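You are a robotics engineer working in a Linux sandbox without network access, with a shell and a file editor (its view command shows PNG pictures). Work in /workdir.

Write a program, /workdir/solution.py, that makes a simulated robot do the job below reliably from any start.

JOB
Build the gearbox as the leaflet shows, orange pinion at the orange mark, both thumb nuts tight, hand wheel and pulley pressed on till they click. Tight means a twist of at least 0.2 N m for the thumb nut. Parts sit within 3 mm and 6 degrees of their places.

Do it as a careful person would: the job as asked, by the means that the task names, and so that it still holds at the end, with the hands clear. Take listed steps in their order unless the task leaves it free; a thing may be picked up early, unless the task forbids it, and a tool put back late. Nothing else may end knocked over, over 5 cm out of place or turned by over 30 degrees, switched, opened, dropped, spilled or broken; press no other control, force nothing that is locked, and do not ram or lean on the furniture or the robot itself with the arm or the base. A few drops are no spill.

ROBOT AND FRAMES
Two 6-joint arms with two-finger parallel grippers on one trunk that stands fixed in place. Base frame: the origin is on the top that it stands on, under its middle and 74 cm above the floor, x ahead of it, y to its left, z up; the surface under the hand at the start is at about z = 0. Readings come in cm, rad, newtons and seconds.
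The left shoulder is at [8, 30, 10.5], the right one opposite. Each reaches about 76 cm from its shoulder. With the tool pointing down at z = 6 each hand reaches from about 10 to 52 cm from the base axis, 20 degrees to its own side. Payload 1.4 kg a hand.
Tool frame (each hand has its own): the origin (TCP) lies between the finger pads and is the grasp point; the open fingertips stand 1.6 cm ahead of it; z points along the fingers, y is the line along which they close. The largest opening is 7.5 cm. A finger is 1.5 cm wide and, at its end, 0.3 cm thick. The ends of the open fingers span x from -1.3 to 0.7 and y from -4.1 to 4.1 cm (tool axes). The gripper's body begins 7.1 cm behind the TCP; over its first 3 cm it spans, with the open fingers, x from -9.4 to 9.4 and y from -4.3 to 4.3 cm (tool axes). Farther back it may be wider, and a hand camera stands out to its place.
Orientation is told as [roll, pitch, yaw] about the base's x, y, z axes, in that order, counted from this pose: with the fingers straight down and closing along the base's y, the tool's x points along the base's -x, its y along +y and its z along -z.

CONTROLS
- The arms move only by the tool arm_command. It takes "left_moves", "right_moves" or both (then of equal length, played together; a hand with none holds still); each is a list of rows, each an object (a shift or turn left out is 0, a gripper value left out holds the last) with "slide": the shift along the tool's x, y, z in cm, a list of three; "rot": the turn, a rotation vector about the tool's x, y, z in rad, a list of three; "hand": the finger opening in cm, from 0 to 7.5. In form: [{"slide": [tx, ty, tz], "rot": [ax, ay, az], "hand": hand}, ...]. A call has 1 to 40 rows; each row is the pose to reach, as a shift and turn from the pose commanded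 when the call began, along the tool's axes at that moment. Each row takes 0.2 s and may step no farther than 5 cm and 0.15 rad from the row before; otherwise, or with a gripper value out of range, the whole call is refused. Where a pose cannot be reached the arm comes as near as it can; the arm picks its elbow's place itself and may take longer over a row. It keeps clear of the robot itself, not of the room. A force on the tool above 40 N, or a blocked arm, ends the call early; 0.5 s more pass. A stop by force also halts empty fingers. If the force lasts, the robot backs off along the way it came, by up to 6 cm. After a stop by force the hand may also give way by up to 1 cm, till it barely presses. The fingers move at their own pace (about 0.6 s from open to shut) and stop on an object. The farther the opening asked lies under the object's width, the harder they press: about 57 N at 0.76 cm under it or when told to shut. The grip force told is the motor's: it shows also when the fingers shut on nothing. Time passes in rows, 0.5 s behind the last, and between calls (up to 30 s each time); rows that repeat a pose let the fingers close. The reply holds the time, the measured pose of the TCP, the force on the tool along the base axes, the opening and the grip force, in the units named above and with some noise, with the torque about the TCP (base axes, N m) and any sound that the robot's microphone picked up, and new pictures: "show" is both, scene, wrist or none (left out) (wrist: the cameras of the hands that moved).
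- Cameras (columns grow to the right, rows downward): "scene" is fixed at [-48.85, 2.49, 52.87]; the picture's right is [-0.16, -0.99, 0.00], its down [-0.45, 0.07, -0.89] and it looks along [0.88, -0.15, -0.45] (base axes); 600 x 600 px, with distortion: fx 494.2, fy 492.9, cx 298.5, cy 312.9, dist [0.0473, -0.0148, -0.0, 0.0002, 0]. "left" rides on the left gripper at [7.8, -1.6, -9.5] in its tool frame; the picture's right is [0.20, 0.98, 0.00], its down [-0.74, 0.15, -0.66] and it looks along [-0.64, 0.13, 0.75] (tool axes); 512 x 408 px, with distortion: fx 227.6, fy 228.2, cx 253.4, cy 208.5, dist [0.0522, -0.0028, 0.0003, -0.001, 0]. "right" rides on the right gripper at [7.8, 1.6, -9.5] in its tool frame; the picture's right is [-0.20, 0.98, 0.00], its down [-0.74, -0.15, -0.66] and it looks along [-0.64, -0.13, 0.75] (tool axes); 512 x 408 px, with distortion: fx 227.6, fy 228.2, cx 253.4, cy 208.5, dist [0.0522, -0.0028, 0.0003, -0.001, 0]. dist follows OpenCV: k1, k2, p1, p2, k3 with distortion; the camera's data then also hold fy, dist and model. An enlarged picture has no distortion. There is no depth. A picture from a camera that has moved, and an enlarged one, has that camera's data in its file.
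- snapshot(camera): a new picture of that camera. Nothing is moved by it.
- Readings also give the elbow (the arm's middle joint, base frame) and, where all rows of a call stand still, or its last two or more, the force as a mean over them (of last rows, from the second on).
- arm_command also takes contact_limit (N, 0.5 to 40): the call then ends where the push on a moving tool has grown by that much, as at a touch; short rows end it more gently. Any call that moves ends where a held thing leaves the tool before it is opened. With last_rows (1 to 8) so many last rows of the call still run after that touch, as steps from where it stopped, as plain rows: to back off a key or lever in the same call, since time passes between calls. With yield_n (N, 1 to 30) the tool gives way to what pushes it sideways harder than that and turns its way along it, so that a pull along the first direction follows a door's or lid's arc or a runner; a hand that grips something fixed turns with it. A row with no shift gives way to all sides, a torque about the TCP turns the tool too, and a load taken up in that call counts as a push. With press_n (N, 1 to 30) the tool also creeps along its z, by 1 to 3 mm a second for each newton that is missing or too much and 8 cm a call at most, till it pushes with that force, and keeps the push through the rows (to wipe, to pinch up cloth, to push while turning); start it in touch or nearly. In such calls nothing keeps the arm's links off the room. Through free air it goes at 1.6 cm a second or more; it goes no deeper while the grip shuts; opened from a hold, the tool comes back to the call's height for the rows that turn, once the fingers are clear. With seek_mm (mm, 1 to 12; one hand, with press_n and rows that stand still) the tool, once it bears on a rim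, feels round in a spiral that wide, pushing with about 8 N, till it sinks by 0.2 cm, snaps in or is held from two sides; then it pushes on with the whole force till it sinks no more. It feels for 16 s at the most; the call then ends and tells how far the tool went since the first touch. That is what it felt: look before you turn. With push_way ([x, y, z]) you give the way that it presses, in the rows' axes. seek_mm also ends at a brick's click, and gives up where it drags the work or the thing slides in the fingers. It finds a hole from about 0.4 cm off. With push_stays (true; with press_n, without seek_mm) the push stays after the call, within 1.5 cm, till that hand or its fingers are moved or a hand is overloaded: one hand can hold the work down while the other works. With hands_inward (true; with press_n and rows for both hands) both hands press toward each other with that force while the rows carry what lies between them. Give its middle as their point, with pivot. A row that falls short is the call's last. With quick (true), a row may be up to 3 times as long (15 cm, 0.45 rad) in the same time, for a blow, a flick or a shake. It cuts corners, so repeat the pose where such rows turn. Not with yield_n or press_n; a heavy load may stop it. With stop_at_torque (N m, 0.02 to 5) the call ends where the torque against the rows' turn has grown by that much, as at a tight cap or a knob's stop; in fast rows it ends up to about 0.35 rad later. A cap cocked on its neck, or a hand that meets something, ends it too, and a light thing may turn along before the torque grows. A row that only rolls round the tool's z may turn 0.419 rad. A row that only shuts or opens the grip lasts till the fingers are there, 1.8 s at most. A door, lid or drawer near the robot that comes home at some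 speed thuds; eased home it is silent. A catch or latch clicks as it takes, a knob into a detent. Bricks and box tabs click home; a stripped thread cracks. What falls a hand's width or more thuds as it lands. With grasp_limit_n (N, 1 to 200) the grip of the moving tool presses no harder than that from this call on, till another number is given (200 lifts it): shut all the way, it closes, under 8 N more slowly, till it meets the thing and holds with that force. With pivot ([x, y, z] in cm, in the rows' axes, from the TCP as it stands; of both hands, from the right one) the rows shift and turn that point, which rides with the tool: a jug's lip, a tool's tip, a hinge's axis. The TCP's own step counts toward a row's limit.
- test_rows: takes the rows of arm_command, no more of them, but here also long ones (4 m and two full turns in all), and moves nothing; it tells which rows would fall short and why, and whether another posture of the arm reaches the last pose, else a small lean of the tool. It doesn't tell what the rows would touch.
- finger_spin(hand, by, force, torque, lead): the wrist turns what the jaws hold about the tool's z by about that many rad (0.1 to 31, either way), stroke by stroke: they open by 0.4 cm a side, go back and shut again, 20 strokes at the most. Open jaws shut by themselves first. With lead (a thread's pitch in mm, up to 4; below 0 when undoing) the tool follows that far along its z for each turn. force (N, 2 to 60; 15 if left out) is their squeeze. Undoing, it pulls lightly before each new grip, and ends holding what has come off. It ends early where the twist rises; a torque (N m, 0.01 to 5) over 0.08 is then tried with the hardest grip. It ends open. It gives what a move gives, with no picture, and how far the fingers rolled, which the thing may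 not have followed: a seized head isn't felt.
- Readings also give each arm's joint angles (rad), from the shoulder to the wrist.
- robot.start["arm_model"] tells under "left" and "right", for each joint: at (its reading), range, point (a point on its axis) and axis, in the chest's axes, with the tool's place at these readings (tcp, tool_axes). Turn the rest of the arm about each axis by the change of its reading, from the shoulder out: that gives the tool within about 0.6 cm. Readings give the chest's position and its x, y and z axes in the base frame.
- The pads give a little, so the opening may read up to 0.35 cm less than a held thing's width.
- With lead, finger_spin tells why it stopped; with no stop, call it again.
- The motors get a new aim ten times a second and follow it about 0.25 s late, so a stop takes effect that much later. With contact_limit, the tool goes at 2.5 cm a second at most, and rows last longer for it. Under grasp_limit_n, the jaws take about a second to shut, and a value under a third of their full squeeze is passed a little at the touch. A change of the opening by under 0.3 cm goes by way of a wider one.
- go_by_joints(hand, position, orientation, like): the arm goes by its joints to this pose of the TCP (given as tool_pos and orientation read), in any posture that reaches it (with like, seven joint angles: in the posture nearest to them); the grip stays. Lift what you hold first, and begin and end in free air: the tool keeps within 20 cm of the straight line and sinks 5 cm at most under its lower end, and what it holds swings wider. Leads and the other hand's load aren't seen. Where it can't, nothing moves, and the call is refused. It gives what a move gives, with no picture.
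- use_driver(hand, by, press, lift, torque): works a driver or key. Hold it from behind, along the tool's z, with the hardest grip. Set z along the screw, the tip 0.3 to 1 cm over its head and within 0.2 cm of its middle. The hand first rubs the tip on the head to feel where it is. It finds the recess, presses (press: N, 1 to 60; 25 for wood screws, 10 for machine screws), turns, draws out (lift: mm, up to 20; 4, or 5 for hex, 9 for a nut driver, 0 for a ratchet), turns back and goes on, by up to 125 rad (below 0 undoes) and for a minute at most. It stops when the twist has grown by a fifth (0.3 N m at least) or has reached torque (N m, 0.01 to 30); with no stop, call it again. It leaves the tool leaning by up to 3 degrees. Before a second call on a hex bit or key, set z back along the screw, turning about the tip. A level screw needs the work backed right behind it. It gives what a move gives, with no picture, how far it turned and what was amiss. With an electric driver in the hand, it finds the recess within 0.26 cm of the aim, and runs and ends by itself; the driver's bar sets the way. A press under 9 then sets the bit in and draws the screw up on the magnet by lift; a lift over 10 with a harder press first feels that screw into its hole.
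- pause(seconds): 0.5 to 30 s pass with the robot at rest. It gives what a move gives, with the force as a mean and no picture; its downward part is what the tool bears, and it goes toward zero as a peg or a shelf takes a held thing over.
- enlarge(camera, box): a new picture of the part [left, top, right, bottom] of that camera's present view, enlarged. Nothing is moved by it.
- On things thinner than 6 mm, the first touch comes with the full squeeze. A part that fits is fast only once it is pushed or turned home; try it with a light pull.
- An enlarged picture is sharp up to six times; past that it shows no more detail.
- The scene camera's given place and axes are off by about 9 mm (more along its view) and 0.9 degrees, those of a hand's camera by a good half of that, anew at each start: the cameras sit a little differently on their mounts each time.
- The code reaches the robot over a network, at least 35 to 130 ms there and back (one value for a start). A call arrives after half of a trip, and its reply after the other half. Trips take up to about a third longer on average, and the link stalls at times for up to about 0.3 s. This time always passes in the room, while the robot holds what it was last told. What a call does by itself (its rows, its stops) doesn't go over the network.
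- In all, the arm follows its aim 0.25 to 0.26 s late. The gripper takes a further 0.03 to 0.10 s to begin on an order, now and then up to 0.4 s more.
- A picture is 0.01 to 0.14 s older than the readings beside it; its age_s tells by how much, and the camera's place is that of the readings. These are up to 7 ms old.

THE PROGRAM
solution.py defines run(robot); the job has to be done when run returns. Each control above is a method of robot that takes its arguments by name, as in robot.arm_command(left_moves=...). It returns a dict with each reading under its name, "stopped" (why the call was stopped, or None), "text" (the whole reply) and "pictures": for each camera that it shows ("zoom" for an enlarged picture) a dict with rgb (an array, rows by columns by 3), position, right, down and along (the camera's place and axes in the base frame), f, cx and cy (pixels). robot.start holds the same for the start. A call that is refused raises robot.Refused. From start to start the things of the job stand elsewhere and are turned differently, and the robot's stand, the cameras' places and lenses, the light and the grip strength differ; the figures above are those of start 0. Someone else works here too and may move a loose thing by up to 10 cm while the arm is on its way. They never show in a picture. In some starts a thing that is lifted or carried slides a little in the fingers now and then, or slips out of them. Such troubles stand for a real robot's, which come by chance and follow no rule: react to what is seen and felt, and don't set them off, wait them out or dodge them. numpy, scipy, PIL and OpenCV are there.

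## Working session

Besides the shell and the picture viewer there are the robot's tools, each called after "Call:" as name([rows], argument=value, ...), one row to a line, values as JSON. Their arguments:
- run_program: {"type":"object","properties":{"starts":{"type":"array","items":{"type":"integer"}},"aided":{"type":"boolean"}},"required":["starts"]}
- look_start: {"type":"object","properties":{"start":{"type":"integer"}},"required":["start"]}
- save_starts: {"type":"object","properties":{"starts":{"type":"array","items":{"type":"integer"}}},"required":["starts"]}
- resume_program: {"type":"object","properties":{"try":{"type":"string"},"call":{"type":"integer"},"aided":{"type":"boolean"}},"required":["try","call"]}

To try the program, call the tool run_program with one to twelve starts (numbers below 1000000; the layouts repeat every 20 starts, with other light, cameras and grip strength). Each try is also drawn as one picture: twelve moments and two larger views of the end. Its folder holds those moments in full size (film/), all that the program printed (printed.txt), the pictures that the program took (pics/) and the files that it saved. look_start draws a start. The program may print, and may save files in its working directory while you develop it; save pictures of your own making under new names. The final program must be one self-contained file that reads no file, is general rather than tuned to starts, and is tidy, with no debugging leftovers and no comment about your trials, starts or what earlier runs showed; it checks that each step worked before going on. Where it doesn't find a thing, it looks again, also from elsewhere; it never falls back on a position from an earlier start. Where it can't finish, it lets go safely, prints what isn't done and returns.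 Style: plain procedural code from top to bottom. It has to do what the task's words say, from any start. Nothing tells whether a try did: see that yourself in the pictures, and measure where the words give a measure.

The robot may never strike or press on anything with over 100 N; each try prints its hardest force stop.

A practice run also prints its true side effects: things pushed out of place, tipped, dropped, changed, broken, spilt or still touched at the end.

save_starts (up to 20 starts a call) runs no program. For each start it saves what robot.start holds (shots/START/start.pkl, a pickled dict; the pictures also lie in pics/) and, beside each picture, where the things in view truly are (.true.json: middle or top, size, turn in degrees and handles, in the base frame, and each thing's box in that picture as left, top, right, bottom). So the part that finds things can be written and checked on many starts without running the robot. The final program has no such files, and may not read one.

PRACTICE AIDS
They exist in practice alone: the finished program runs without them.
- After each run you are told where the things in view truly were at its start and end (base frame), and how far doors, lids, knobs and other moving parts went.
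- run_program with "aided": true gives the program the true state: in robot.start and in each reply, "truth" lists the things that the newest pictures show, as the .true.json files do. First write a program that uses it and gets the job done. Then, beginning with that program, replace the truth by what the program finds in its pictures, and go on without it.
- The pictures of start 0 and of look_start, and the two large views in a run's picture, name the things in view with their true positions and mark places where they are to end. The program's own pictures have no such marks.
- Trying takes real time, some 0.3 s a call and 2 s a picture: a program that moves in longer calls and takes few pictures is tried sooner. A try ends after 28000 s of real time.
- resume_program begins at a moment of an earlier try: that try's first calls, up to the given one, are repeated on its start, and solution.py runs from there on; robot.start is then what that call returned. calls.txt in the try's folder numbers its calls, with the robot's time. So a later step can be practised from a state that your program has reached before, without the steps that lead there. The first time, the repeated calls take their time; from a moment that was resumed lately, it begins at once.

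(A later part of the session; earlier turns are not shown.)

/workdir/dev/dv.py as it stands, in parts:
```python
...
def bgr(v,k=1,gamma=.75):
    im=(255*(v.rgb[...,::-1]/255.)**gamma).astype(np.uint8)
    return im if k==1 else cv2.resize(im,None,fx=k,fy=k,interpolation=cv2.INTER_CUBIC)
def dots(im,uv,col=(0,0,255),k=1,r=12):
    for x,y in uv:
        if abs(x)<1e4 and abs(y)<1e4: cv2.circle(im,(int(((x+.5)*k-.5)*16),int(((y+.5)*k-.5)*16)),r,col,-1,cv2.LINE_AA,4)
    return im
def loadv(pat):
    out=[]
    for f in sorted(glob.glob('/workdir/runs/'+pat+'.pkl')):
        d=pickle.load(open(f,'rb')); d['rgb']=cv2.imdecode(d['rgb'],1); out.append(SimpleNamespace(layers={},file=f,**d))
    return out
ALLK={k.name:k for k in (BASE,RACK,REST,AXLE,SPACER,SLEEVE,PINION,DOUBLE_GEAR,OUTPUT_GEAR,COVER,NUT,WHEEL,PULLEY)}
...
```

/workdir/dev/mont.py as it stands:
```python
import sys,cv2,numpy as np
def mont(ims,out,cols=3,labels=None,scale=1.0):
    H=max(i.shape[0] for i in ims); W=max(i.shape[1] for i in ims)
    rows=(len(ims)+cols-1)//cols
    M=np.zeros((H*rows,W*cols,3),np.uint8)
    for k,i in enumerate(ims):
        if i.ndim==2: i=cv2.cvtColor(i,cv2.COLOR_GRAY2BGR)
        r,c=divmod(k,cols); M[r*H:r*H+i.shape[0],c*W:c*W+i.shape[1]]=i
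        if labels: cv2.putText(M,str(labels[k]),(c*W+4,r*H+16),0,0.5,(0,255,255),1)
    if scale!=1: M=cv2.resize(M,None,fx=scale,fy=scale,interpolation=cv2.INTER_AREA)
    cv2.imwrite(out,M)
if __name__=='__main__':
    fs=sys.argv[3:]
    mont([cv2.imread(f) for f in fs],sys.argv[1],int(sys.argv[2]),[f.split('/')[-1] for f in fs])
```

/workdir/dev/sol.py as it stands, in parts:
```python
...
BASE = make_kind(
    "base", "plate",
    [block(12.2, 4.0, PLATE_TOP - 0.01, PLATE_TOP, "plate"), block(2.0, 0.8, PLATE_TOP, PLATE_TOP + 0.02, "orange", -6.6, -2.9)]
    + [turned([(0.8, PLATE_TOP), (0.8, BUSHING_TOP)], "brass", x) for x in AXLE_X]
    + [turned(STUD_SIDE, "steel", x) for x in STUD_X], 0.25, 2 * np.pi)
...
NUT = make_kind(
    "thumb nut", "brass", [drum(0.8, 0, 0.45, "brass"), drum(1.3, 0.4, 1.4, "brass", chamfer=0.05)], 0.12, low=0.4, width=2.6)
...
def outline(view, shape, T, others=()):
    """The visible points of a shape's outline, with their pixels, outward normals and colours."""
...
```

```bash
cd /workdir; cat src/80_building.py
```

```text
# ------------------------------------------------------------------------------------- building
# A seat is a part's place on the base: x along the base, z of its foot, and the z of the mouth,
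# where its foot first meets the hole or the post that takes it.

RELAY_COST = 3.0


def make_seat(kind, x, z, mouth, label):
    return SimpleNamespace(kind=kind, x=x, z=z, mouth=mouth, label=label, thing=None, home=False, done=False)


def leaflet_steps():
    first, second, third, fourth = AXLE_X
    return ([make_seat(AXLE, x, 0.4, BUSHING_TOP, "axle %d" % (k + 1)) for k, x in enumerate(AXLE_X)]
            + [make_seat(SPACER, third, 1.8, AXLE_TOP, "spacer on axle 3"),
               make_seat(SPACER, fourth, 1.8, AXLE_TOP, "lower spacer on axle 4"),
               make_seat(SPACER, fourth, 3.0, AXLE_TOP, "upper spacer on axle 4"),
               make_seat(PINION, first, 1.8, AXLE_TOP, "pinion"),
               make_seat(DOUBLE_GEAR, second, 1.8, AXLE_TOP, "double gear on axle 2"),
               make_seat(DOUBLE_GEAR, third, 3.0, AXLE_TOP, "double gear on axle 3"),
               make_seat(SPACER, second, 4.2, AXLE_TOP, "spacer on axle 2"),
               make_seat(OUTPUT_GEAR, fourth, 4.2, AXLE_TOP, "output gear")]
            + [make_seat(SLEEVE, x, PLATE_TOP, STUD_TOP, "sleeve %d" % (k + 1)) for k, x in enumerate(STUD_X)]
            + [make_seat(COVER, 0.0, 5.45, STUD_TOP, "cover")]
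            + [make_seat(NUT, x, 5.95, STUD_TOP, "thumb nut %d" % (k + 1)) for k, x in enumerate(STUD_X)]
            + [make_seat(PULLEY, fourth, 6.2, STUD_TOP, "pulley"), make_seat(WHEEL, first, 6.2, STUD_TOP, "hand wheel")])


def seat_pose(seat, z=None):
    return world.base.pose @ pose((seat.x, 0, seat.z if z is None else z))


def seat_station(seat):
    return station(seat.kind, level(seat_pose(seat), seat.z), seat.mouth + 0.6 - seat.z)


def fetch(seat):
    """Picks up a part for the seat, by way of the table if another grip or the other arm suits it much better."""
    for _ in range(3):
        if not things_of(seat.kind, "loose"):
            search(things_of(seat.kind, "lost"))
        pairs = sorted(((arm, thing) for arm in world.arms for thing in things_of(seat.kind, "loose")),
                       key=lambda pair: abs(length((pair[1].pose - pair[0].stand)[:2, 3]) - 30))
        best, goal, relay = SimpleNamespace(cost=np.inf, tool=None), seat_station(seat), None
        for arm, thing in pairs:
            plan = best_grip(arm, thing, [station(thing.kind, thing.pose), goal], best.cost)
            best = best if plan.tool is None else plan
        for taker in world.arms if best.cost > RELAY_COST else ():
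            last = best_grip(taker, pairs[0][1], [goal], best.cost - RELAY_COST)
            for giver, thing in pairs if last.tool is not None else ():
                first = best_grip(giver, thing, [station(thing.kind, thing.pose)], best.cost - RELAY_COST - last.cost)
                for stop in resting_places(thing, (giver, taker)) if first.tool is not None else ():
                    cost = RELAY_COST + first.cost + last.cost + sum(
                        stop.weight * best_posture(plan.arm, thing, plan.grip, stop)[0] for plan in (first, last))
                    if cost < best.cost:
                        best, relay = SimpleNamespace(**{**vars(first), "cost": cost}), stop
        if best.tool is None:
            raise GiveUp("no hand can bring a " + seat.kind.name + " to its place")
        pick(best)
        if relay is None:
            return best.arm
        put_down(best.arm, [relay])
    raise Trouble("the " + seat.kind.name + " was handed about in vain")


def measure_base(view, search=0.5):
    """Notes the base's pose as this picture shows it. Raises Trouble if it is not there."""
    held = [(view.arm.held.kind.shape, view.tool @ view.arm.grip)] if view.arm.held else []
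    others = [(thing.kind.shape, thing.pose) for thing in standing_things() if thing.holder is world.base]
    result = fit(view, BASE.shape, level(world.base.pose), (0.004, 0.004, 0.01, 0.3, 0.3, 0.08), search, others + held)
    dlog("  base found %.2f/%d" % (result.found, result.points), "moved mm", (result.pose - world.base.pose)[:3, 3] * 10, "turned %.2f" % (wrap(heading(result.pose) - heading(world.base.pose)) / DEG))  #D
    if result.found > 0.3:
        move_with(world.base, result.pose)
    elif result.points > 60:
        world.base.state = "lost"
        raise Trouble("the base is not where it was")
    return others + held + [(BASE.shape, world.base.pose)]


def look_at_seat(arm, seat, search=0.5):
    """Measures the held part and its seat in one picture. Gives the pose of the seat's mouth."""
    points = np.vstack([carry(foot_now(arm), seat.kind.hull), [seat_pose(seat, z)[:3, 3] for z in (seat.mouth, PLATE_TOP)]])
    view = look(arm, points, 1.8 + 2 * search)
    keep(view, "seat " + seat.label, base=world.base.pose, grip=arm.grip, kind=seat.kind.name, x=seat.x, things=[(t.kind.name, t.pose) for t in standing_things()])  #D
    measure_held(arm, view)
    others = measure_base(view, search) if seat.kind is not COVER or search > 0.5 else []
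    mouth = seat_pose(seat, seat.mouth)
    if seat.mouth == AXLE_TOP:
        others = [(shape, T) for shape, T in others if shape is not AXLE.shape or length((T - mouth)[:2, 3]) > 1]
        result = fit(view, AXLE.shape, seat_pose(seat, 0.4), (0.012, 0.012, 1e-3, 0.03, 0.03, 0.03), 0.15, others)
        dlog("  axle found %.2f/%d" % (result.found, result.points), "tip off mm", (carry(result.pose, (0, 0, 5.6)) - mouth[:3, 3]) * 10)  #D
        if result.found > 0.3:
            mouth[:3, 3] = carry(result.pose, (0, 0, AXLE.height))
    return mouth


def height_over(arm, seat):
    return (foot_now(arm) - seat_pose(seat))[2, 3]


def sinks(arm, mouth, depth):
    """Lowers the held part gently to a depth below the mouth. Tells whether it has gone there."""
    slide_to(arm, over(arm, mouth, -depth), 0.16, touching=True)
    dlog("  entered mm", (foot_now(arm) - mouth)[:3, 3] * 10, "F", world.last[arm.side + "_wrist_force"])  #D
    return (foot_now(arm) - mouth)[2, 3] < 0.4 - depth


def enter(arm, seat):
    """Steers the held part over its seat and lowers it till its hole or its post has taken it."""
    stop = seat_station(seat)
    _, tool = best_posture(arm, arm.held, arm.grip, stop)
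    if tool is None:
        put_down(arm, resting_places(arm.held, [arm]))
        raise Trouble("the seat is out of reach with this grip")
    world.attempted = (arm, tool)
    lookout = tool
    if seat.kind is COVER:
        lookout = min((tool @ pose((0, y, 0)) for y in (-6, 6)), key=lambda T: abs(length((T - arm.stand)[:2, 3]) - 30))
    travel(arm, raised(arm, lookout, tool[2, 3] + stop.rise + 2.2))
    mouth = look_at_seat(arm, seat, 1.0)
    travel(arm, raised(arm, over(arm, mouth, 0.8, tool), 0))
    for nearer, aside in ((0, 0), (0.13, 0), (-0.13, 0), (0, 0.12), (0, -0.12), (0.26, 0), (-0.26, 0)):
        settle(arm, over(arm, mouth, 0.5))
        mouth = look_at_seat(arm, seat)
        toward = (tool_now(arm) @ camera_in_tool(arm) - mouth)[:3, 3] * (1, 1, 0)
        toward /= length(toward)
        aim = shifted(mouth, nearer * toward + aside * np.cross((0, 0, 1), toward))
        for _ in range(3):
            miss = foot_now(arm) - aim
            dlog("  hover miss mm", miss[:3, 3] * 10, "tilt", miss[:2, 2] / DEG)  #D
            if length(miss[:2, 3]) < 0.06 and length(miss[:2, 2]) < 1.5 * DEG:
                break
            settle(arm, over(arm, aim, 0.5))
        if all(sinks(arm, aim, depth) for depth in ((0.85, 1.4) if seat.kind is AXLE else (0.85,))):
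            return
        keep(look(arm, [mouth[:3, 3]], 4), "blocked")  #D
        slide_to(arm, over(arm, aim, 0.7), 0.5)
    raise Trouble("the " + seat.kind.name + " does not go in")


def push_down(arm, seat):
    """Lowers the held part by stages till it sticks or sits. Gives its height over the seat."""
    goal = np.inf
    while goal > -0.35 and height_over(arm, seat) < goal + 0.5:
        goal = max(-0.35, min(goal, height_over(arm, seat)) - 1.4)
        slide_to(arm, over(arm, seat_pose(seat), goal), 0.3, touching=True)
    dlog("  home mm", (foot_now(arm) - seat_pose(seat))[:3, 3] * 10, "F", world.last[arm.side + "_wrist_force"])  #D
    return height_over(arm, seat)


def work_home(arm, seat):
    """Pushes the held part down to its seat, and wiggles it where it sticks."""
    height = push_down(arm, seat)
    for size in (1.0, 1.3, 1.6):
        if height < 0.22:
            return
        middle = over(arm, seat_pose(seat), height - 0.45) @ arm.grip
        twist = 0.0 if seat.kind is COVER else 0.14
        poses = [middle @ upright(0.12 * size * np.cos(a), 0.12 * size * np.sin(a), 0, twist * size * np.sin(a / 2))
                 for a in np.linspace(0, 4 * np.pi, 21)]
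        path = [joints_for(arm, T @ inverse(arm.grip), -0.05) for T in poses + [middle]]
        if all(joints is not None for joints in path):
            unstopped(follow(arm, path, touching=True))
        height = push_down(arm, seat)


def press_on(arm, seat):
    """Presses the held wheel or pulley down till it clicks."""
    home = over(arm, seat_pose(seat), 0)
    for beyond in np.arange(0.3, 1.9, 0.25):
        path = [joints_for(arm, shifted(home, (0, 0, -depth)), -0.05) for depth in (beyond - 0.12, beyond)]
        if any(joints is None for joints in path):
            break
        unstopped(follow(arm, path, touching=True))
        dlog("  press mm", (foot_now(arm) - seat_pose(seat))[:3, 3] * 10, "F", world.last[arm.side + "_wrist_force"], world.heard)  #D
        if "snap" in world.heard or "click" in world.heard:
            seat.home = True
            break


def measure_seated(arm, thing, margin=2.0, search=0.6):
    """Notes how high a part sits on its post. Tells whether the picture shows that."""
    seat = next(seat for seat in world.seats if seat.thing is thing)
    view = look(arm, np.vstack([carry(thing.pose, thing.kind.hull), seat_pose(seat, PLATE_TOP)[:3, 3]]), margin + 1)
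    keep(view, "seated " + seat.label, base=world.base.pose, kind=seat.kind.name, guess=thing.pose, things=[(t.kind.name, t.pose) for t in standing_things()])  #D
    measure_base(view)
    others, results = occluders([thing], thing.pose[:3, 3]), []
    for z in {round(z, 1) for z in (seat.z, (inverse(world.base.pose) @ thing.pose)[2, 3])}:
        guess = seat_pose(seat, z) @ upright(0, 0, 0, wrap(heading(thing.pose) - heading(world.base.pose)))
        results.append(fit_part(view, thing.kind, guess, (0.01, 0.01, 0.004, 0.04, 0.04, 0.5), search, others))
    best = max(results, key=lambda result: result.found)
    dlog("  seated", seat.label, "found %.2f/%d" % (best.found, best.points), "off mm", (inverse(seat_pose(seat)) @ best.pose)[:3, 3] * 10)  #D
    if best.found > 0.3:
        thing.pose = best.pose
    return best.found > 0.3


def seated_height(seat):
    return (inverse(seat_pose(seat)) @ seat.thing.pose)[2, 3]


def take_hold(seat):
    """Grips a part that sits on its post."""
    thing, best = seat.thing, SimpleNamespace(cost=np.inf, tool=None)
    for arm in world.arms:
        plan = best_grip(arm, thing, [station(seat.kind, thing.pose, STUD_TOP - seat.z)], best.cost)
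        best = best if plan.tool is None else plan
    if best.tool is None:
        raise GiveUp("no hand can get at the " + seat.label)
    reach_for(best, measure_seated)
    shut_on(best.arm, thing)
    return best.arm


def seat_part(arm, seat):
    """Brings the held part home on its post, lets it go and looks whether it sits."""
    if seat.kind in (WHEEL, PULLEY):
        press_on(arm, seat)
    elif seat.kind is not NUT:
        work_home(arm, seat)
    felt = height_over(arm, seat)
    let_go(arm, world.base, max(seat.mouth + 0.6, seat.z + seat.kind.height + 0.8 - seat.kind.low) - seat.z - felt)
    seat.thing.pose = seat_pose(seat, seat.z + max(felt, 0)) @ upright(0, 0, 0, wrap(heading(seat.thing.pose) - heading(world.base.pose)))
    measure_seated(arm, seat.thing)
    if seat.kind not in (WHEEL, PULLEY):
        seat.home = seated_height(seat) < (1.1 if seat.kind is NUT else 0.25) or felt < 0.12
    if not seat.home:
        raise Trouble("the " + seat.label + " is not home")
    if seat.kind is not NUT:
        seat.thing.pose = level(seat.thing.pose, seat.z)
        seat.thing.pose[:3, 3] = seat_pose(seat)[:3, 3]


# ------------------------------------------------------------------------------------- screwing
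# The wrist's torque reading includes the joints' friction, so it is taken against a stroke made
# with open fingers.

STROKE_STEP, FIRM_TWIST, TIGHT_TWIST = 0.1, 0.17, 0.4


def nut_strokes(arm, seat, lean):
    """The longest clockwise run of turns about the nut through which the hand can hold it."""
    grip, T, runs = grip_of(NUT, lean), level(seat_pose(seat), seat.z), [[]]
    hand, columns = hand_balls(arm, opening(NUT, 1.0), False), all_columns([seat.thing])
    for spin in np.arange(4 * np.pi, 0, -STROKE_STEP):
        tool = upright(*T[:3, 3], spin) @ inverse(grip)
        low, high = (joints_for(arm, shifted(tool, (0, 0, z)), 0.05) for z in (0, 1.5))
        if low is not None and high is not None and low[2] > -1.0 and room_at(arm, low, hand, columns)[0] > 0.25:
            runs[-1].append(spin)
        elif runs[-1]:
            runs.append([])
    longest = max(runs, key=len)
    spins = longest[max(0, (len(longest) - 31) // 2):][:31]
    return SimpleNamespace(arm=arm, thing=seat.thing, grip=grip, spins=spins, worth=len(spins) - (lean / (6 * DEG)) ** 2)


def nut_tool(plan, spin):
    return upright(*plan.thing.pose[:3, 3], spin) @ inverse(plan.grip)


def turn_through(plan, spins, rest):
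    """Turns the hand about the nut. Gives the twist that it reads at the end."""
    path = [joints_for(plan.arm, nut_tool(plan, spin), -0.1) for spin in spins]
    if any(joints is None for joints in path):
        raise Trouble("a pose is out of reach")
    return unstopped(follow(plan.arm, path, rest=rest, touching=True))[plan.arm.side + "_wrist_torque"][2]


def turn_back(plan, spin):
    set_fingers(plan.arm, opening(NUT, 1.0))
    turn_through(plan, np.linspace(spin, plan.spins[0], int((plan.spins[0] - spin) / 0.125) + 2), 1)


def screw_stroke(plan, idle):
    """One stroke with the nut in the fingers. Gives the last turn of the hand and the twist there."""
    spin, twist, spins = plan.spins[0], 0.0, plan.spins
    while spin > spins[-1] + 0.05 and twist < TIGHT_TWIST:
        steps = spin - STROKE_STEP * (np.arange(1, 4) if twist < FIRM_TWIST else np.array([0.7]))
        spin = max(steps[-1], spins[-1])
        twist = turn_through(plan, np.maximum(steps, spin), 2) - np.interp(spin, *idle)
        world.twists.append(twist)  #D
    return spin, twist


def screw_down(seat):
    """Turns the nut down its stud, stroke by stroke, till it is tight on the cover."""
    plans = [nut_strokes(arm, seat, lean * DEG) for arm in world.arms for lean in (0, 8, -8, 16, 24)]
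    plan = max(plans, key=lambda plan: plan.worth - 99 * (len(plan.spins) < 7) - 6 * sum(arm is plan.arm for arm, _ in world.failures))
    if len(plan.spins) < 7:
        raise GiveUp("no hand can turn the " + seat.label)
    arm, plan.tool = plan.arm, nut_tool(plan, plan.spins[0])
    dlog("screw", arm.side, len(plan.spins), "lean %.0f" % (np.arccos(-plan.grip[2, 2]) / DEG))  #D
    reach_for(plan, measure_seated)
    marks = list(range(0, len(plan.spins) - 1, 3))
    idle = [(plan.spins[:mark + 4][-1], turn_through(plan, plan.spins[mark + 1:mark + 4], 2)) for mark in marks]
    idle, turned_by = np.transpose(idle[::-1]), 0.0
    dlog("  idle", idle[1][::-1])  #D
    turn_back(plan, plan.spins[-1])
    while turned_by < 60:
        measure_seated(arm, seat.thing, 0.8, 0.3)
        settle(arm, nut_tool(plan, plan.spins[0]))
        set_fingers(arm, 0)
        if abs(arm.gap - NUT.width + 0.1) > 0.4:
            raise Trouble("the fingers missed the " + seat.label)
        world.twists = []  #D
        spin, twist = screw_stroke(plan, idle)
        turned_by += plan.spins[0] - spin
        dlog("  stroke %.1f" % turned_by, np.array(world.twists), "F", world.last[arm.side + "_wrist_force"])  #D
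        arm.aim, arm.way = arm.q + BAND_MIDDLE, np.zeros(6)
        if twist >= TIGHT_TWIST:
            set_fingers(arm, opening(NUT, 1.0))
            lift(arm, 2.5)
            if measure_seated(arm, seat.thing) and seated_height(seat) > 0.25:
                raise Trouble("the " + seat.label + " binds above the cover")
            return
        turn_back(plan, spin)
    raise Trouble("the " + seat.label + " does not get tight")


# -------------------------------------------------------------------------------------- the job

def recover():
    """After trouble: notes what has left the fingers, and draws a low hand up."""
    if world.attempted:
        world.failures.append(world.attempted)
    for arm in world.arms:
        arm.aim, arm.way = arm.q + BAND_MIDDLE, np.zeros(6)
        thing = arm.held
        if thing and thing.holder is world.base:
            thing.state, arm.held = "built", None
        elif thing and not holding(arm):
            thing.pose, thing.state, arm.held = level(foot_now(arm)), "lost", None
        if thing and not arm.held or not arm.held and arm.gap < 3.0 and tool_now(arm)[2, 3] < 9:
            set_fingers(arm, opening(thing.kind, 0.8) if thing else arm.gap + 0.6)
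        lowest = moved_balls(tool_now(arm), hand_balls(arm, arm.gap))[:, 2].min()
        if lowest < STUD_TOP + 0.8:
            try:
                lift(arm, STUD_TOP + 1 - lowest)
            except Trouble:
                continue


def build(seat):
    """Does one step of the leaflet, and tries again in another way after trouble."""
    world.failures, world.heard = [], ""
    for _ in range(9):
        world.attempted = None
        try:
            if world.base.state == "lost":
                search([world.base])
            if seat.thing is None:
                arm = next((arm for arm in world.arms if arm.held), None) or fetch(seat)
                enter(arm, seat)
                seat.thing, arm.held.holder = arm.held, world.base
                seat_part(arm, seat)
            elif not seat.home:
                seat_part(take_hold(seat), seat)
            if seat.kind is NUT:
                screw_down(seat)
            seat.done = True
            return
        except (Trouble, world.robot.Refused) as trouble:
            say("!", seat.label + ":", trouble)  #D
            last_trouble = trouble
            recover()
    raise GiveUp(seat.label + ": " + str(last_trouble))


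def clear_hands():
    """Sets down what a hand still holds, and draws both arms in."""
    for arm in world.arms:
        for _ in range(3):
            try:
                if arm.held:
                    put_down(arm, resting_places(arm.held, [arm]))
                if tool_now(arm)[2, 3] < 17:
                    swing = max((arm.home[0], arm.q[0]), key=lambda swing: room_at(
                        arm, tucked(arm, swing, 5), hand_balls(arm, arm.gap), all_columns())[0])
                    travel(arm, tucked(arm, swing, 5))
                break
            except (Trouble, world.robot.Refused):
                recover()


def make_thing(kind, T=None, holder=None):
    """A thing is lost, loose, held, built or fixed. Its holder is the base or the rack that it stands in."""
    return SimpleNamespace(kind=kind, pose=np.eye(4) if T is None else T, state="lost", holder=holder, seen=False)


def begin(robot):
    world.robot, world.dice, world.seats = robot, np.random.default_rng(1), leaflet_steps()
    world.robot = Tap(robot)  #D
    world.arms = [make_arm(side, robot.start) for side in STANDS]
    world.base, world.rack, world.rest, world.cover = (make_thing(kind) for kind in (BASE, RACK, REST, COVER))
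    world.things = ([world.base, world.rack, world.rest, world.cover]
                    + [make_thing(AXLE, pose((x, 0, 0.4)), world.rack) for x in RACK_X]
                    + [make_thing(seat.kind) for seat in world.seats if seat.kind in ROUND_PARTS])
    world.boards, world.mistakes, world.failures, world.attempted, world.heard = [], [], [], None, ""


def run(robot):
    begin(robot)
    try:
        survey() if not resumed(robot) else None  #D
        survey()  #C
        for seat in world.seats:
            if seat.done: continue  #D
            save_state(); dlog("==", seat.label, "cpu %.0f" % time.process_time())  #D
            build(seat)
    except (GiveUp, Trouble, robot.Refused) as trouble:
        print("Stopped:", trouble)
    clear_hands()
    undone = [seat.label for seat in world.seats if not seat.done]
    print("Not done: " + ", ".join(undone) if undone else "The gearbox is built.")
    say("cpu %.0f" % time.process_time())  #D
```

```bash
cd /workdir; for s in 63 64 65 66 67 68 69 70; do echo "=== $s"; grep -v "stops so far" runs/022_start$s/printed.txt | cut -c1-170 | head -30; done; cat dev/dv.py dev/st.py
```

```text
=== 63
[161 287s] ! spacer on axle 3: the fingers missed the spacer
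[168 302s] ! spacer on axle 3: the spacer is not where it was
[203 366s] ! lower spacer on axle 4: the spacer is not where it was
[209 380s] ! lower spacer on axle 4: the arm did not arrive
[363 652s] ! spacer on axle 2: the spacer is not where it was
[544 958s] ! thumb nut 1: the base is not where it was
[591 1026s] ! thumb nut 1: the base is not where it was
[658 1128s] ! thumb nut 1: the fingers missed the thumb nut 1
[682 1166s] ! thumb nut 1: the fingers missed the thumb nut 1
[707 1213s] ! thumb nut 1: the fingers missed the thumb nut 1
[732 1258s] ! thumb nut 1: the fingers missed the thumb nut 1
[757 1305s] ! thumb nut 1: the fingers missed the thumb nut 1
[782 1350s] ! thumb nut 1: the fingers missed the thumb nut 1
[807 1397s] ! thumb nut 1: the fingers missed the thumb nut 1
Stopped: thumb nut 1: the fingers missed the thumb nut 1
Not done: thumb nut 1, thumb nut 2, pulley, hand wheel
[810 1406s] cpu 104
=== 64
[186 340s] ! lower spacer on axle 4: the spacer is not where it was
[243 438s] ! pinion: the fingers missed the pinion
Stopped: no hand can bring a spacer to its place
Not done: spacer on axle 2, output gear, sleeve 1, sleeve 2, cover, thumb nut 1, thumb nut 2, pulley, hand wheel
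[329 597s] cpu 56
=== 65
[163 281s] slid spacer [-2.61 -0.65 -6.4 ] [-0.   11.14]
Stopped: no hand can bring a spacer to its place
Not done: spacer on axle 2, output gear, sleeve 1, sleeve 2, cover, thumb nut 1, thumb nut 2, pulley, hand wheel
[336 564s] cpu 54
=== 66
[377 632s] slid sleeve [-0.32  0.15  1.79] [0.26 2.06]
[435 736s] ! cover: the cover is not home
[480 823s] ! thumb nut 1: a pose is out of reach
[488 838s] ! thumb nut 1: the seat is out of reach with this grip
[503 863s] ! thumb nut 1: a pose is out of reach
[511 881s] ! thumb nut 1: the seat is out of reach with this grip
[535 927s] ! thumb nut 1: the thumb nut is not where it was
[568 989s] ! thumb nut 1: a pose is out of reach
[570 993s] ! thumb nut 1: the base is not where it was
[625 1075s] ! thumb nut 1: a pose is out of reach
[627 1078s] ! thumb nut 1: a pose is out of reach
Stopped: thumb nut 1: a pose is out of reach
Not done: thumb nut 1, thumb nut 2, pulley, hand wheel
[636 1096s] cpu 68
=== 67
[114 210s] slid axle [-3.75  0.18  2.53] [ 0.22 -1.44]
[458 803s] ! thumb nut 1: the seat is out of reach with this grip
Stopped: no hand can turn the thumb nut 1
Not done: thumb nut 1, thumb nut 2, pulley, hand wheel
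[480 840s] cpu 63
=== 68
[64 113s] ! axle 1: the axle is not where it was
[464 768s] ! thumb nut 1: the fingers missed the thumb nut 1
[468 781s] ! thumb nut 1: the base is not where it was
[474 797s] ! thumb nut 1: the base is not where it was
[501 851s] ! thumb nut 1: the fingers missed the thumb nut 1
[525 890s] ! thumb nut 1: the fingers missed the thumb nut 1
[550 938s] ! thumb nut 1: the fingers missed the thumb nut 1
[576 987s] ! thumb nut 1: the fingers missed the thumb nut 1
[601 1034s] ! thumb nut 1: the fingers missed the thumb nut 1
[627 1088s] ! thumb nut 1: the fingers missed the thumb nut 1
Stopped: thumb nut 1: the fingers missed the thumb nut 1
Not done: thumb nut 1, thumb nut 2, pulley, hand wheel
[630 1098s] cpu 68
=== 69
[64 115s] ! axle 1: the axle is not where it was
[165 290s] ! spacer on axle 3: the spacer is not where it was
[191 341s] ! lower spacer on axle 4: the arm did not arrive
[217 389s] ! upper spacer on axle 4: the arm did not arrive
[220 395s] ! upper spacer on axle 4: the arm did not arrive
[390 680s] ! sleeve 2: the arm did not arrive
[453 786s] ! thumb nut 1: the seat is out of reach with this grip
[510 882s] ! thumb nut 1: the fingers missed the thumb nut 1
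[517 891s] ! thumb nut 1: the base is not where it was
[544 944s] ! thumb nut 1: the fingers missed the thumb nut 1
[568 986s] ! thumb nut 1: the fingers missed the thumb nut 1
[592 1028s] ! thumb nut 1: the fingers missed the thumb nut 1
[616 1070s] ! thumb nut 1: the fingers missed the thumb nut 1
[640 1111s] ! thumb nut 1: the fingers missed the thumb nut 1
[664 1152s] ! thumb nut 1: the fingers missed the thumb nut 1
Stopped: thumb nut 1: the fingers missed the thumb nut 1
Not done: thumb nut 1, thumb nut 2, pulley, hand wheel
[667 1161s] cpu 76
=== 70
[180 314s] ! lower spacer on axle 4: the spacer is not where it was
[347 601s] ! spacer on axle 2: the spacer is not where it was
Stopped: no hand can bring a spacer to its place
Not done: spacer on axle 2, output gear, sleeve 1, sleeve 2, cover, thumb nut 1, thumb nut 2, pulley, hand wheel
[386 659s] cpu 68
# offline helpers
import sys,glob,pickle,time
sys.path.insert(0,'/workdir/dev')
for _f in sorted(glob.glob('/workdir/src/*.py')): exec(compile(open(_f).read(),_f,'exec'))
from mont import mont
np.set_printoptions(precision=3,suppress=True,linewidth=170)
def bgr(v,k=1,gamma=.75):
    im=(255*(v.rgb[...,::-1]/255.)**gamma).astype(np.uint8)
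    return im if k==1 else cv2.resize(im,None,fx=k,fy=k,interpolation=cv2.INTER_CUBIC)
def dots(im,uv,col=(0,0,255),k=1,r=12):
    for x,y in uv:
        if abs(x)<1e4 and abs(y)<1e4: cv2.circle(im,(int(((x+.5)*k-.5)*16),int(((y+.5)*k-.5)*16)),r,col,-1,cv2.LINE_AA,4)
    return im
def loadv(pat):
    out=[]
    for f in sorted(glob.glob('/workdir/runs/'+pat+'.pkl')):
        d=pickle.load(open(f,'rb')); d['rgb']=cv2.imdecode(d['rgb'],1); out.append(SimpleNamespace(layers={},file=f,**d))
    return out
ALLK={k.name:k for k in (BASE,RACK,REST,AXLE,SPACER,SLEEVE,PINION,DOUBLE_GEAR,OUTPUT_GEAR,COVER,NUT,WHEEL,PULLEY)}
def keep(*a,**k): pass
def dlog(*a): pass
say=dlog
# offline: load a saved state
from dv import *
import os
_src=open('/workdir/dev/hook.py').read(); exec(_src[_src.index('_KINDS='):_src.index('def resumed')])
def state(f): load_state('/workdir/runs/'+f+'.pkl')
```

```bash
cd /workdir; grep -v "stops so far" runs/022_start63/dlog.txt | sed -n '/== cover/,/^\[660/p' | cut -c1-220 | head -110; ls runs/022_start63/v | tail -50 | tr '\n' ' '
```

```text
[464 824s] == cover cpu 81
[464 824s] pick cover right cost 0.5 lean 0 [33.56 -4.6   1.6 ]
[466 827s]   stand cover found 0.95/164 match 1.00 moved mm [ 1.95  1.86 -1.  ] z 1.50
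[469 830s]   stand cover found 0.95/140 match 1.00 moved mm [0.21 0.21 0.06] z 1.51
[471 834s]   at grip, off mm [-0.82  0.45  2.49] F [-0.1, -0.7, 2.2]
[472 835s]   shut: gap 4.91 grip N 56.1
[475 839s]   held cover found 0.83/105 wide 0.84 moved mm [-0.    0.13 -0.03] wide [ 0.    0.12 -0.  ] [-0.    0.36] gap 4.91
[475 839s]   base found 0.93/106 moved mm [-0.36  0.25 -0.2 ] turned -0.10
[478 843s]   held cover found 1.00/105 wide 1.00 moved mm [-0.    0.11  0.07] wide [-0.    0.08  0.25] [0.   0.27] gap 4.91
[478 843s]   hover miss mm [-0.52 -1.76  4.15] tilt [-0.06 -0.04]
[479 844s]   hover miss mm [-0.15  0.8   3.32] tilt [-0.34  0.08]
[480 846s]   hover miss mm [-0.78  0.4   3.61] tilt [0.31 0.17]
[482 851s]   entered mm [ 1.07 -0.17 -4.87] F [-1.0, -0.9, 3.5]
[483 853s]   home mm [1.83 1.26 6.56] F [0.7, -1.8, 5.3]
[485 860s]   home mm [ 1.75  1.19 -0.32] F [1.4, -2.1, 6.2]
[488 863s]   base found 1.00/52 moved mm [ 0.17  0.75 -0.34] turned 0.38
[488 863s]   seated cover found 1.00/154 off mm [-0.    0.92 -0.11]
[488 863s] == thumb nut 1 cpu 82
[488 863s] pick thumb nut right cost 1.5 lean 0 [ 46.83 -20.62   0.  ]
[490 869s]   stand thumb nut found 0.95/78 match 0.90 moved mm [-0.6   0.15 -0.94] z -0.09
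[493 872s]   stand thumb nut found 0.95/78 match 0.91 moved mm [ 0.15  0.13 -0.07] z -0.10
[495 875s]   at grip, off mm [0.38 0.72 0.02] F [1.5, 0.0, 1.9]
[496 876s]   shut: gap 2.43 grip N 55.8
[499 882s]   held thumb nut found 0.95/44 wide 0.95 moved mm [-0.32  0.2   0.14] wide [-0.74  0.12  0.68] [0.09 0.03] gap 2.43
[499 882s]   base found 0.94/133 moved mm [ 0.67 -1.57  0.77] turned -0.33
[502 885s]   held thumb nut found 0.93/44 wide 0.95 moved mm [-0.44  0.19  0.11] wide [-0.77  0.12  0.5 ] [-0.1  -0.36] gap 2.43
[502 885s]   base found 0.94/67 moved mm [-0.31  0.51 -0.65] turned -0.00
[502 885s]   hover miss mm [ 0.8  -2.42  2.83] tilt [0.28 0.4 ]
[503 888s]   hover miss mm [-1.26  1.67  6.84] tilt [-0.2  -0.41]
[504 889s]   hover miss mm [0.6  0.6  4.76] tilt [-0.01  0.11]
[506 893s]   entered mm [ 0.93  0.35 -6.96] F [2.7, 1.8, 5.9]
[509 896s]   base found 0.96/75 moved mm [-1.43  1.02  0.27] turned 0.08
[509 896s]   seated thumb nut 1 found 0.68/78 off mm [1.88 0.16 8.74]
[509 896s] screw right 31 lean 0
[511 902s]   base found 0.53/45 moved mm [ 1.49 -0.34  0.26] turned -0.58
[511 902s]   seated thumb nut 1 found 0.58/64 off mm [0.55 1.91 2.24]
[514 906s]   base found 0.57/28 moved mm [ 0.13 -0.36  0.06] turned -0.67
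[514 906s]   seated thumb nut 1 found 0.40/43 off mm [ 0.69  3.01 -2.03]
[516 909s]   at grip, off mm [-0.34  1.13  1.25] F [1.7, -0.4, 3.5]
[526 925s]   idle [0.01 0.03 0.05 0.06 0.07 0.05 0.1  0.06 0.05 0.06]
[529 932s]   base found 0.40/40 moved mm [ 5.52 -5.53 -2.24] turned -1.17
[529 932s]   seated thumb nut 1 found 0.07/44 off mm [ 0.2   0.05 -1.18]
[541 951s]   stroke 3.0 [ 0.11  0.1   0.16  0.15  0.1   0.08 -0.01  0.03  0.09  0.04] F [6.2, 1.7, 5.9]
[544 958s]   base found 0.19/64 moved mm [2.16 8.71 0.86] turned -1.30
[544 958s] ! thumb nut 1: the base is not where it was
[549 968s] base anew [(0.39, array([ 30.26, -15.94]), -49), (0.25, array([ 30.3 , -15.93]), 131)]
[589 1020s] base anew [(0.52, array([ 30.33, -15.93]), -48), (0.57, array([ 30.42, -15.72]), 133)]
[589 1020s] screw right 31 lean 0
[591 1026s]   base found 0.16/114 moved mm [-0.36 -0.63 -0.2 ] turned -0.23
[591 1026s] ! thumb nut 1: the base is not where it was
[595 1033s] base anew [(0.39, array([ 30.32, -15.85]), -48), (0.28, array([ 30.22, -15.95]), 131)]
[607 1049s]   explored [[ 55.21 -18.96  22.68  -5.15  -3.66   2.14]
 [ 39.4  -27.66  40.38 -16.54  -1.18  -8.68]
 [ 24.58 -20.04  22.71  -6.09  -2.93   2.98]]
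[635 1085s] base anew [(0.69, array([ 30.41, -15.69]), -47), (0.53, array([ 30.38, -15.72]), 133)]
[635 1085s] screw left 29 lean 8
[636 1091s]   explored [[ -64.81  -19.25   22.47   -5.81   -2.43    4.07]
 [ -53.4    -2.48    6.13   -4.45    2.72  -60.5 ]
 [ -63.92    9.5    10.36  -21.5     8.64 -103.21]]
[638 1096s]   base found 0.00/0 moved mm [0. 0. 0.] turned 0.00
[638 1096s]   seated thumb nut 1 found 0.00/93 off mm [447.32 107.63 -29.35]
[641 1100s]   base found 0.00/0 moved mm [0. 0. 0.] turned 0.00
[641 1100s]   seated thumb nut 1 found 0.00/63 off mm [1862.19  448.08 -116.76]
[643 1103s]   at grip, off mm [ 0.86 -0.29 -0.13] F [-0.7, -1.3, 3.0]
[653 1118s]   idle [0.06 0.07 0.05 0.11 0.06 0.04 0.02 0.07 0.03 0.09]
[656 1125s]   base found 0.00/0 moved mm [0. 0. 0.] turned 0.00
[656 1125s]   seated thumb nut 1 found 0.00/70 off mm [153.46  36.92 -11.11]
[658 1128s] ! thumb nut 1: the fingers missed the thumb nut 1
[660 1131s] screw left 29 lean 8
0148_wide.pkl 0149_wide.pkl 0150_wide.pkl 0151_wide.pkl 0152_wide.pkl 0153_wide.pkl 0154_seated_thumb_nut_1.pkl 0155_wide.pkl 0156_wide.pkl 0157_wide.pkl 0158_wide.pkl 0159_wide.pkl 0160_wide.pkl 0161_wide.pkl 0162_wide.pkl 0163_wide.pkl 0164_wide.pkl 0165_wide.pkl 0166_wide.pkl 0167_wide.pkl 0168_wide.pkl 0169_wide.pkl 0170_wide.pkl 0171_wide.pkl 0172_wide.pkl 0173_wide.pkl 0174_wide.pkl 0175_wide.pkl 0176_wide.pkl 0177_seated_thumb_nut_1.pkl 0178_seated_thumb_nut_1.pkl 0179_seated_thumb_nut_1.pkl 0180_seated_thumb_nut_1.pkl 0181_seated_thumb_nut_1.pkl 0182_seated_thumb_nut_1.pkl 0183_seated_thumb_nut_1.pkl 0184_seated_thumb_nut_1.pkl 0185_seated_thumb_nut_1.pkl 0186_seated_thumb_nut_1.pkl 0187_seated_thumb_nut_1.pkl 0188_seated_thumb_nut_1.pkl 0189_seated_thumb_nut_1.pkl 0190_seated_thumb_nut_1.pkl 0191_seated_thumb_nut_1.pkl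 0192_seated_thumb_nut_1.pkl 0193_seated_thumb_nut_1.pkl 0194_seated_thumb_nut_1.pkl 0195_seated_thumb_nut_1.pkl 0196_seated_thumb_nut_1.pkl 0197_seated_thumb_nut_1.pkl 
```

```bash
cd /workdir/dev; cat > t_n1.py <<'E'
from dv import *
ims=[];lab=[]
for s in (63,68,69):
    vs=loadv('022_start%d/v/*seated_thumb*'%s)[:4]
    for v in vs:
        im=bgr(v); 
        dots(im,outline(v,BASE.shape,v.base,[(ALLK[n].shape,T) for n,T in v.things if n not in('base',)]).pixels,(0,0,255))
        dots(im,outline(v,NUT.shape,v.guess).pixels,(0,255,0))
        ims.append(im); lab.append(v.file[-40:])
mont(ims,'/tmp/a.png',4,lab,0.8)
print(ims[0].shape)
E
python3 t_n1.py
```

```text
(410, 512, 3)
```

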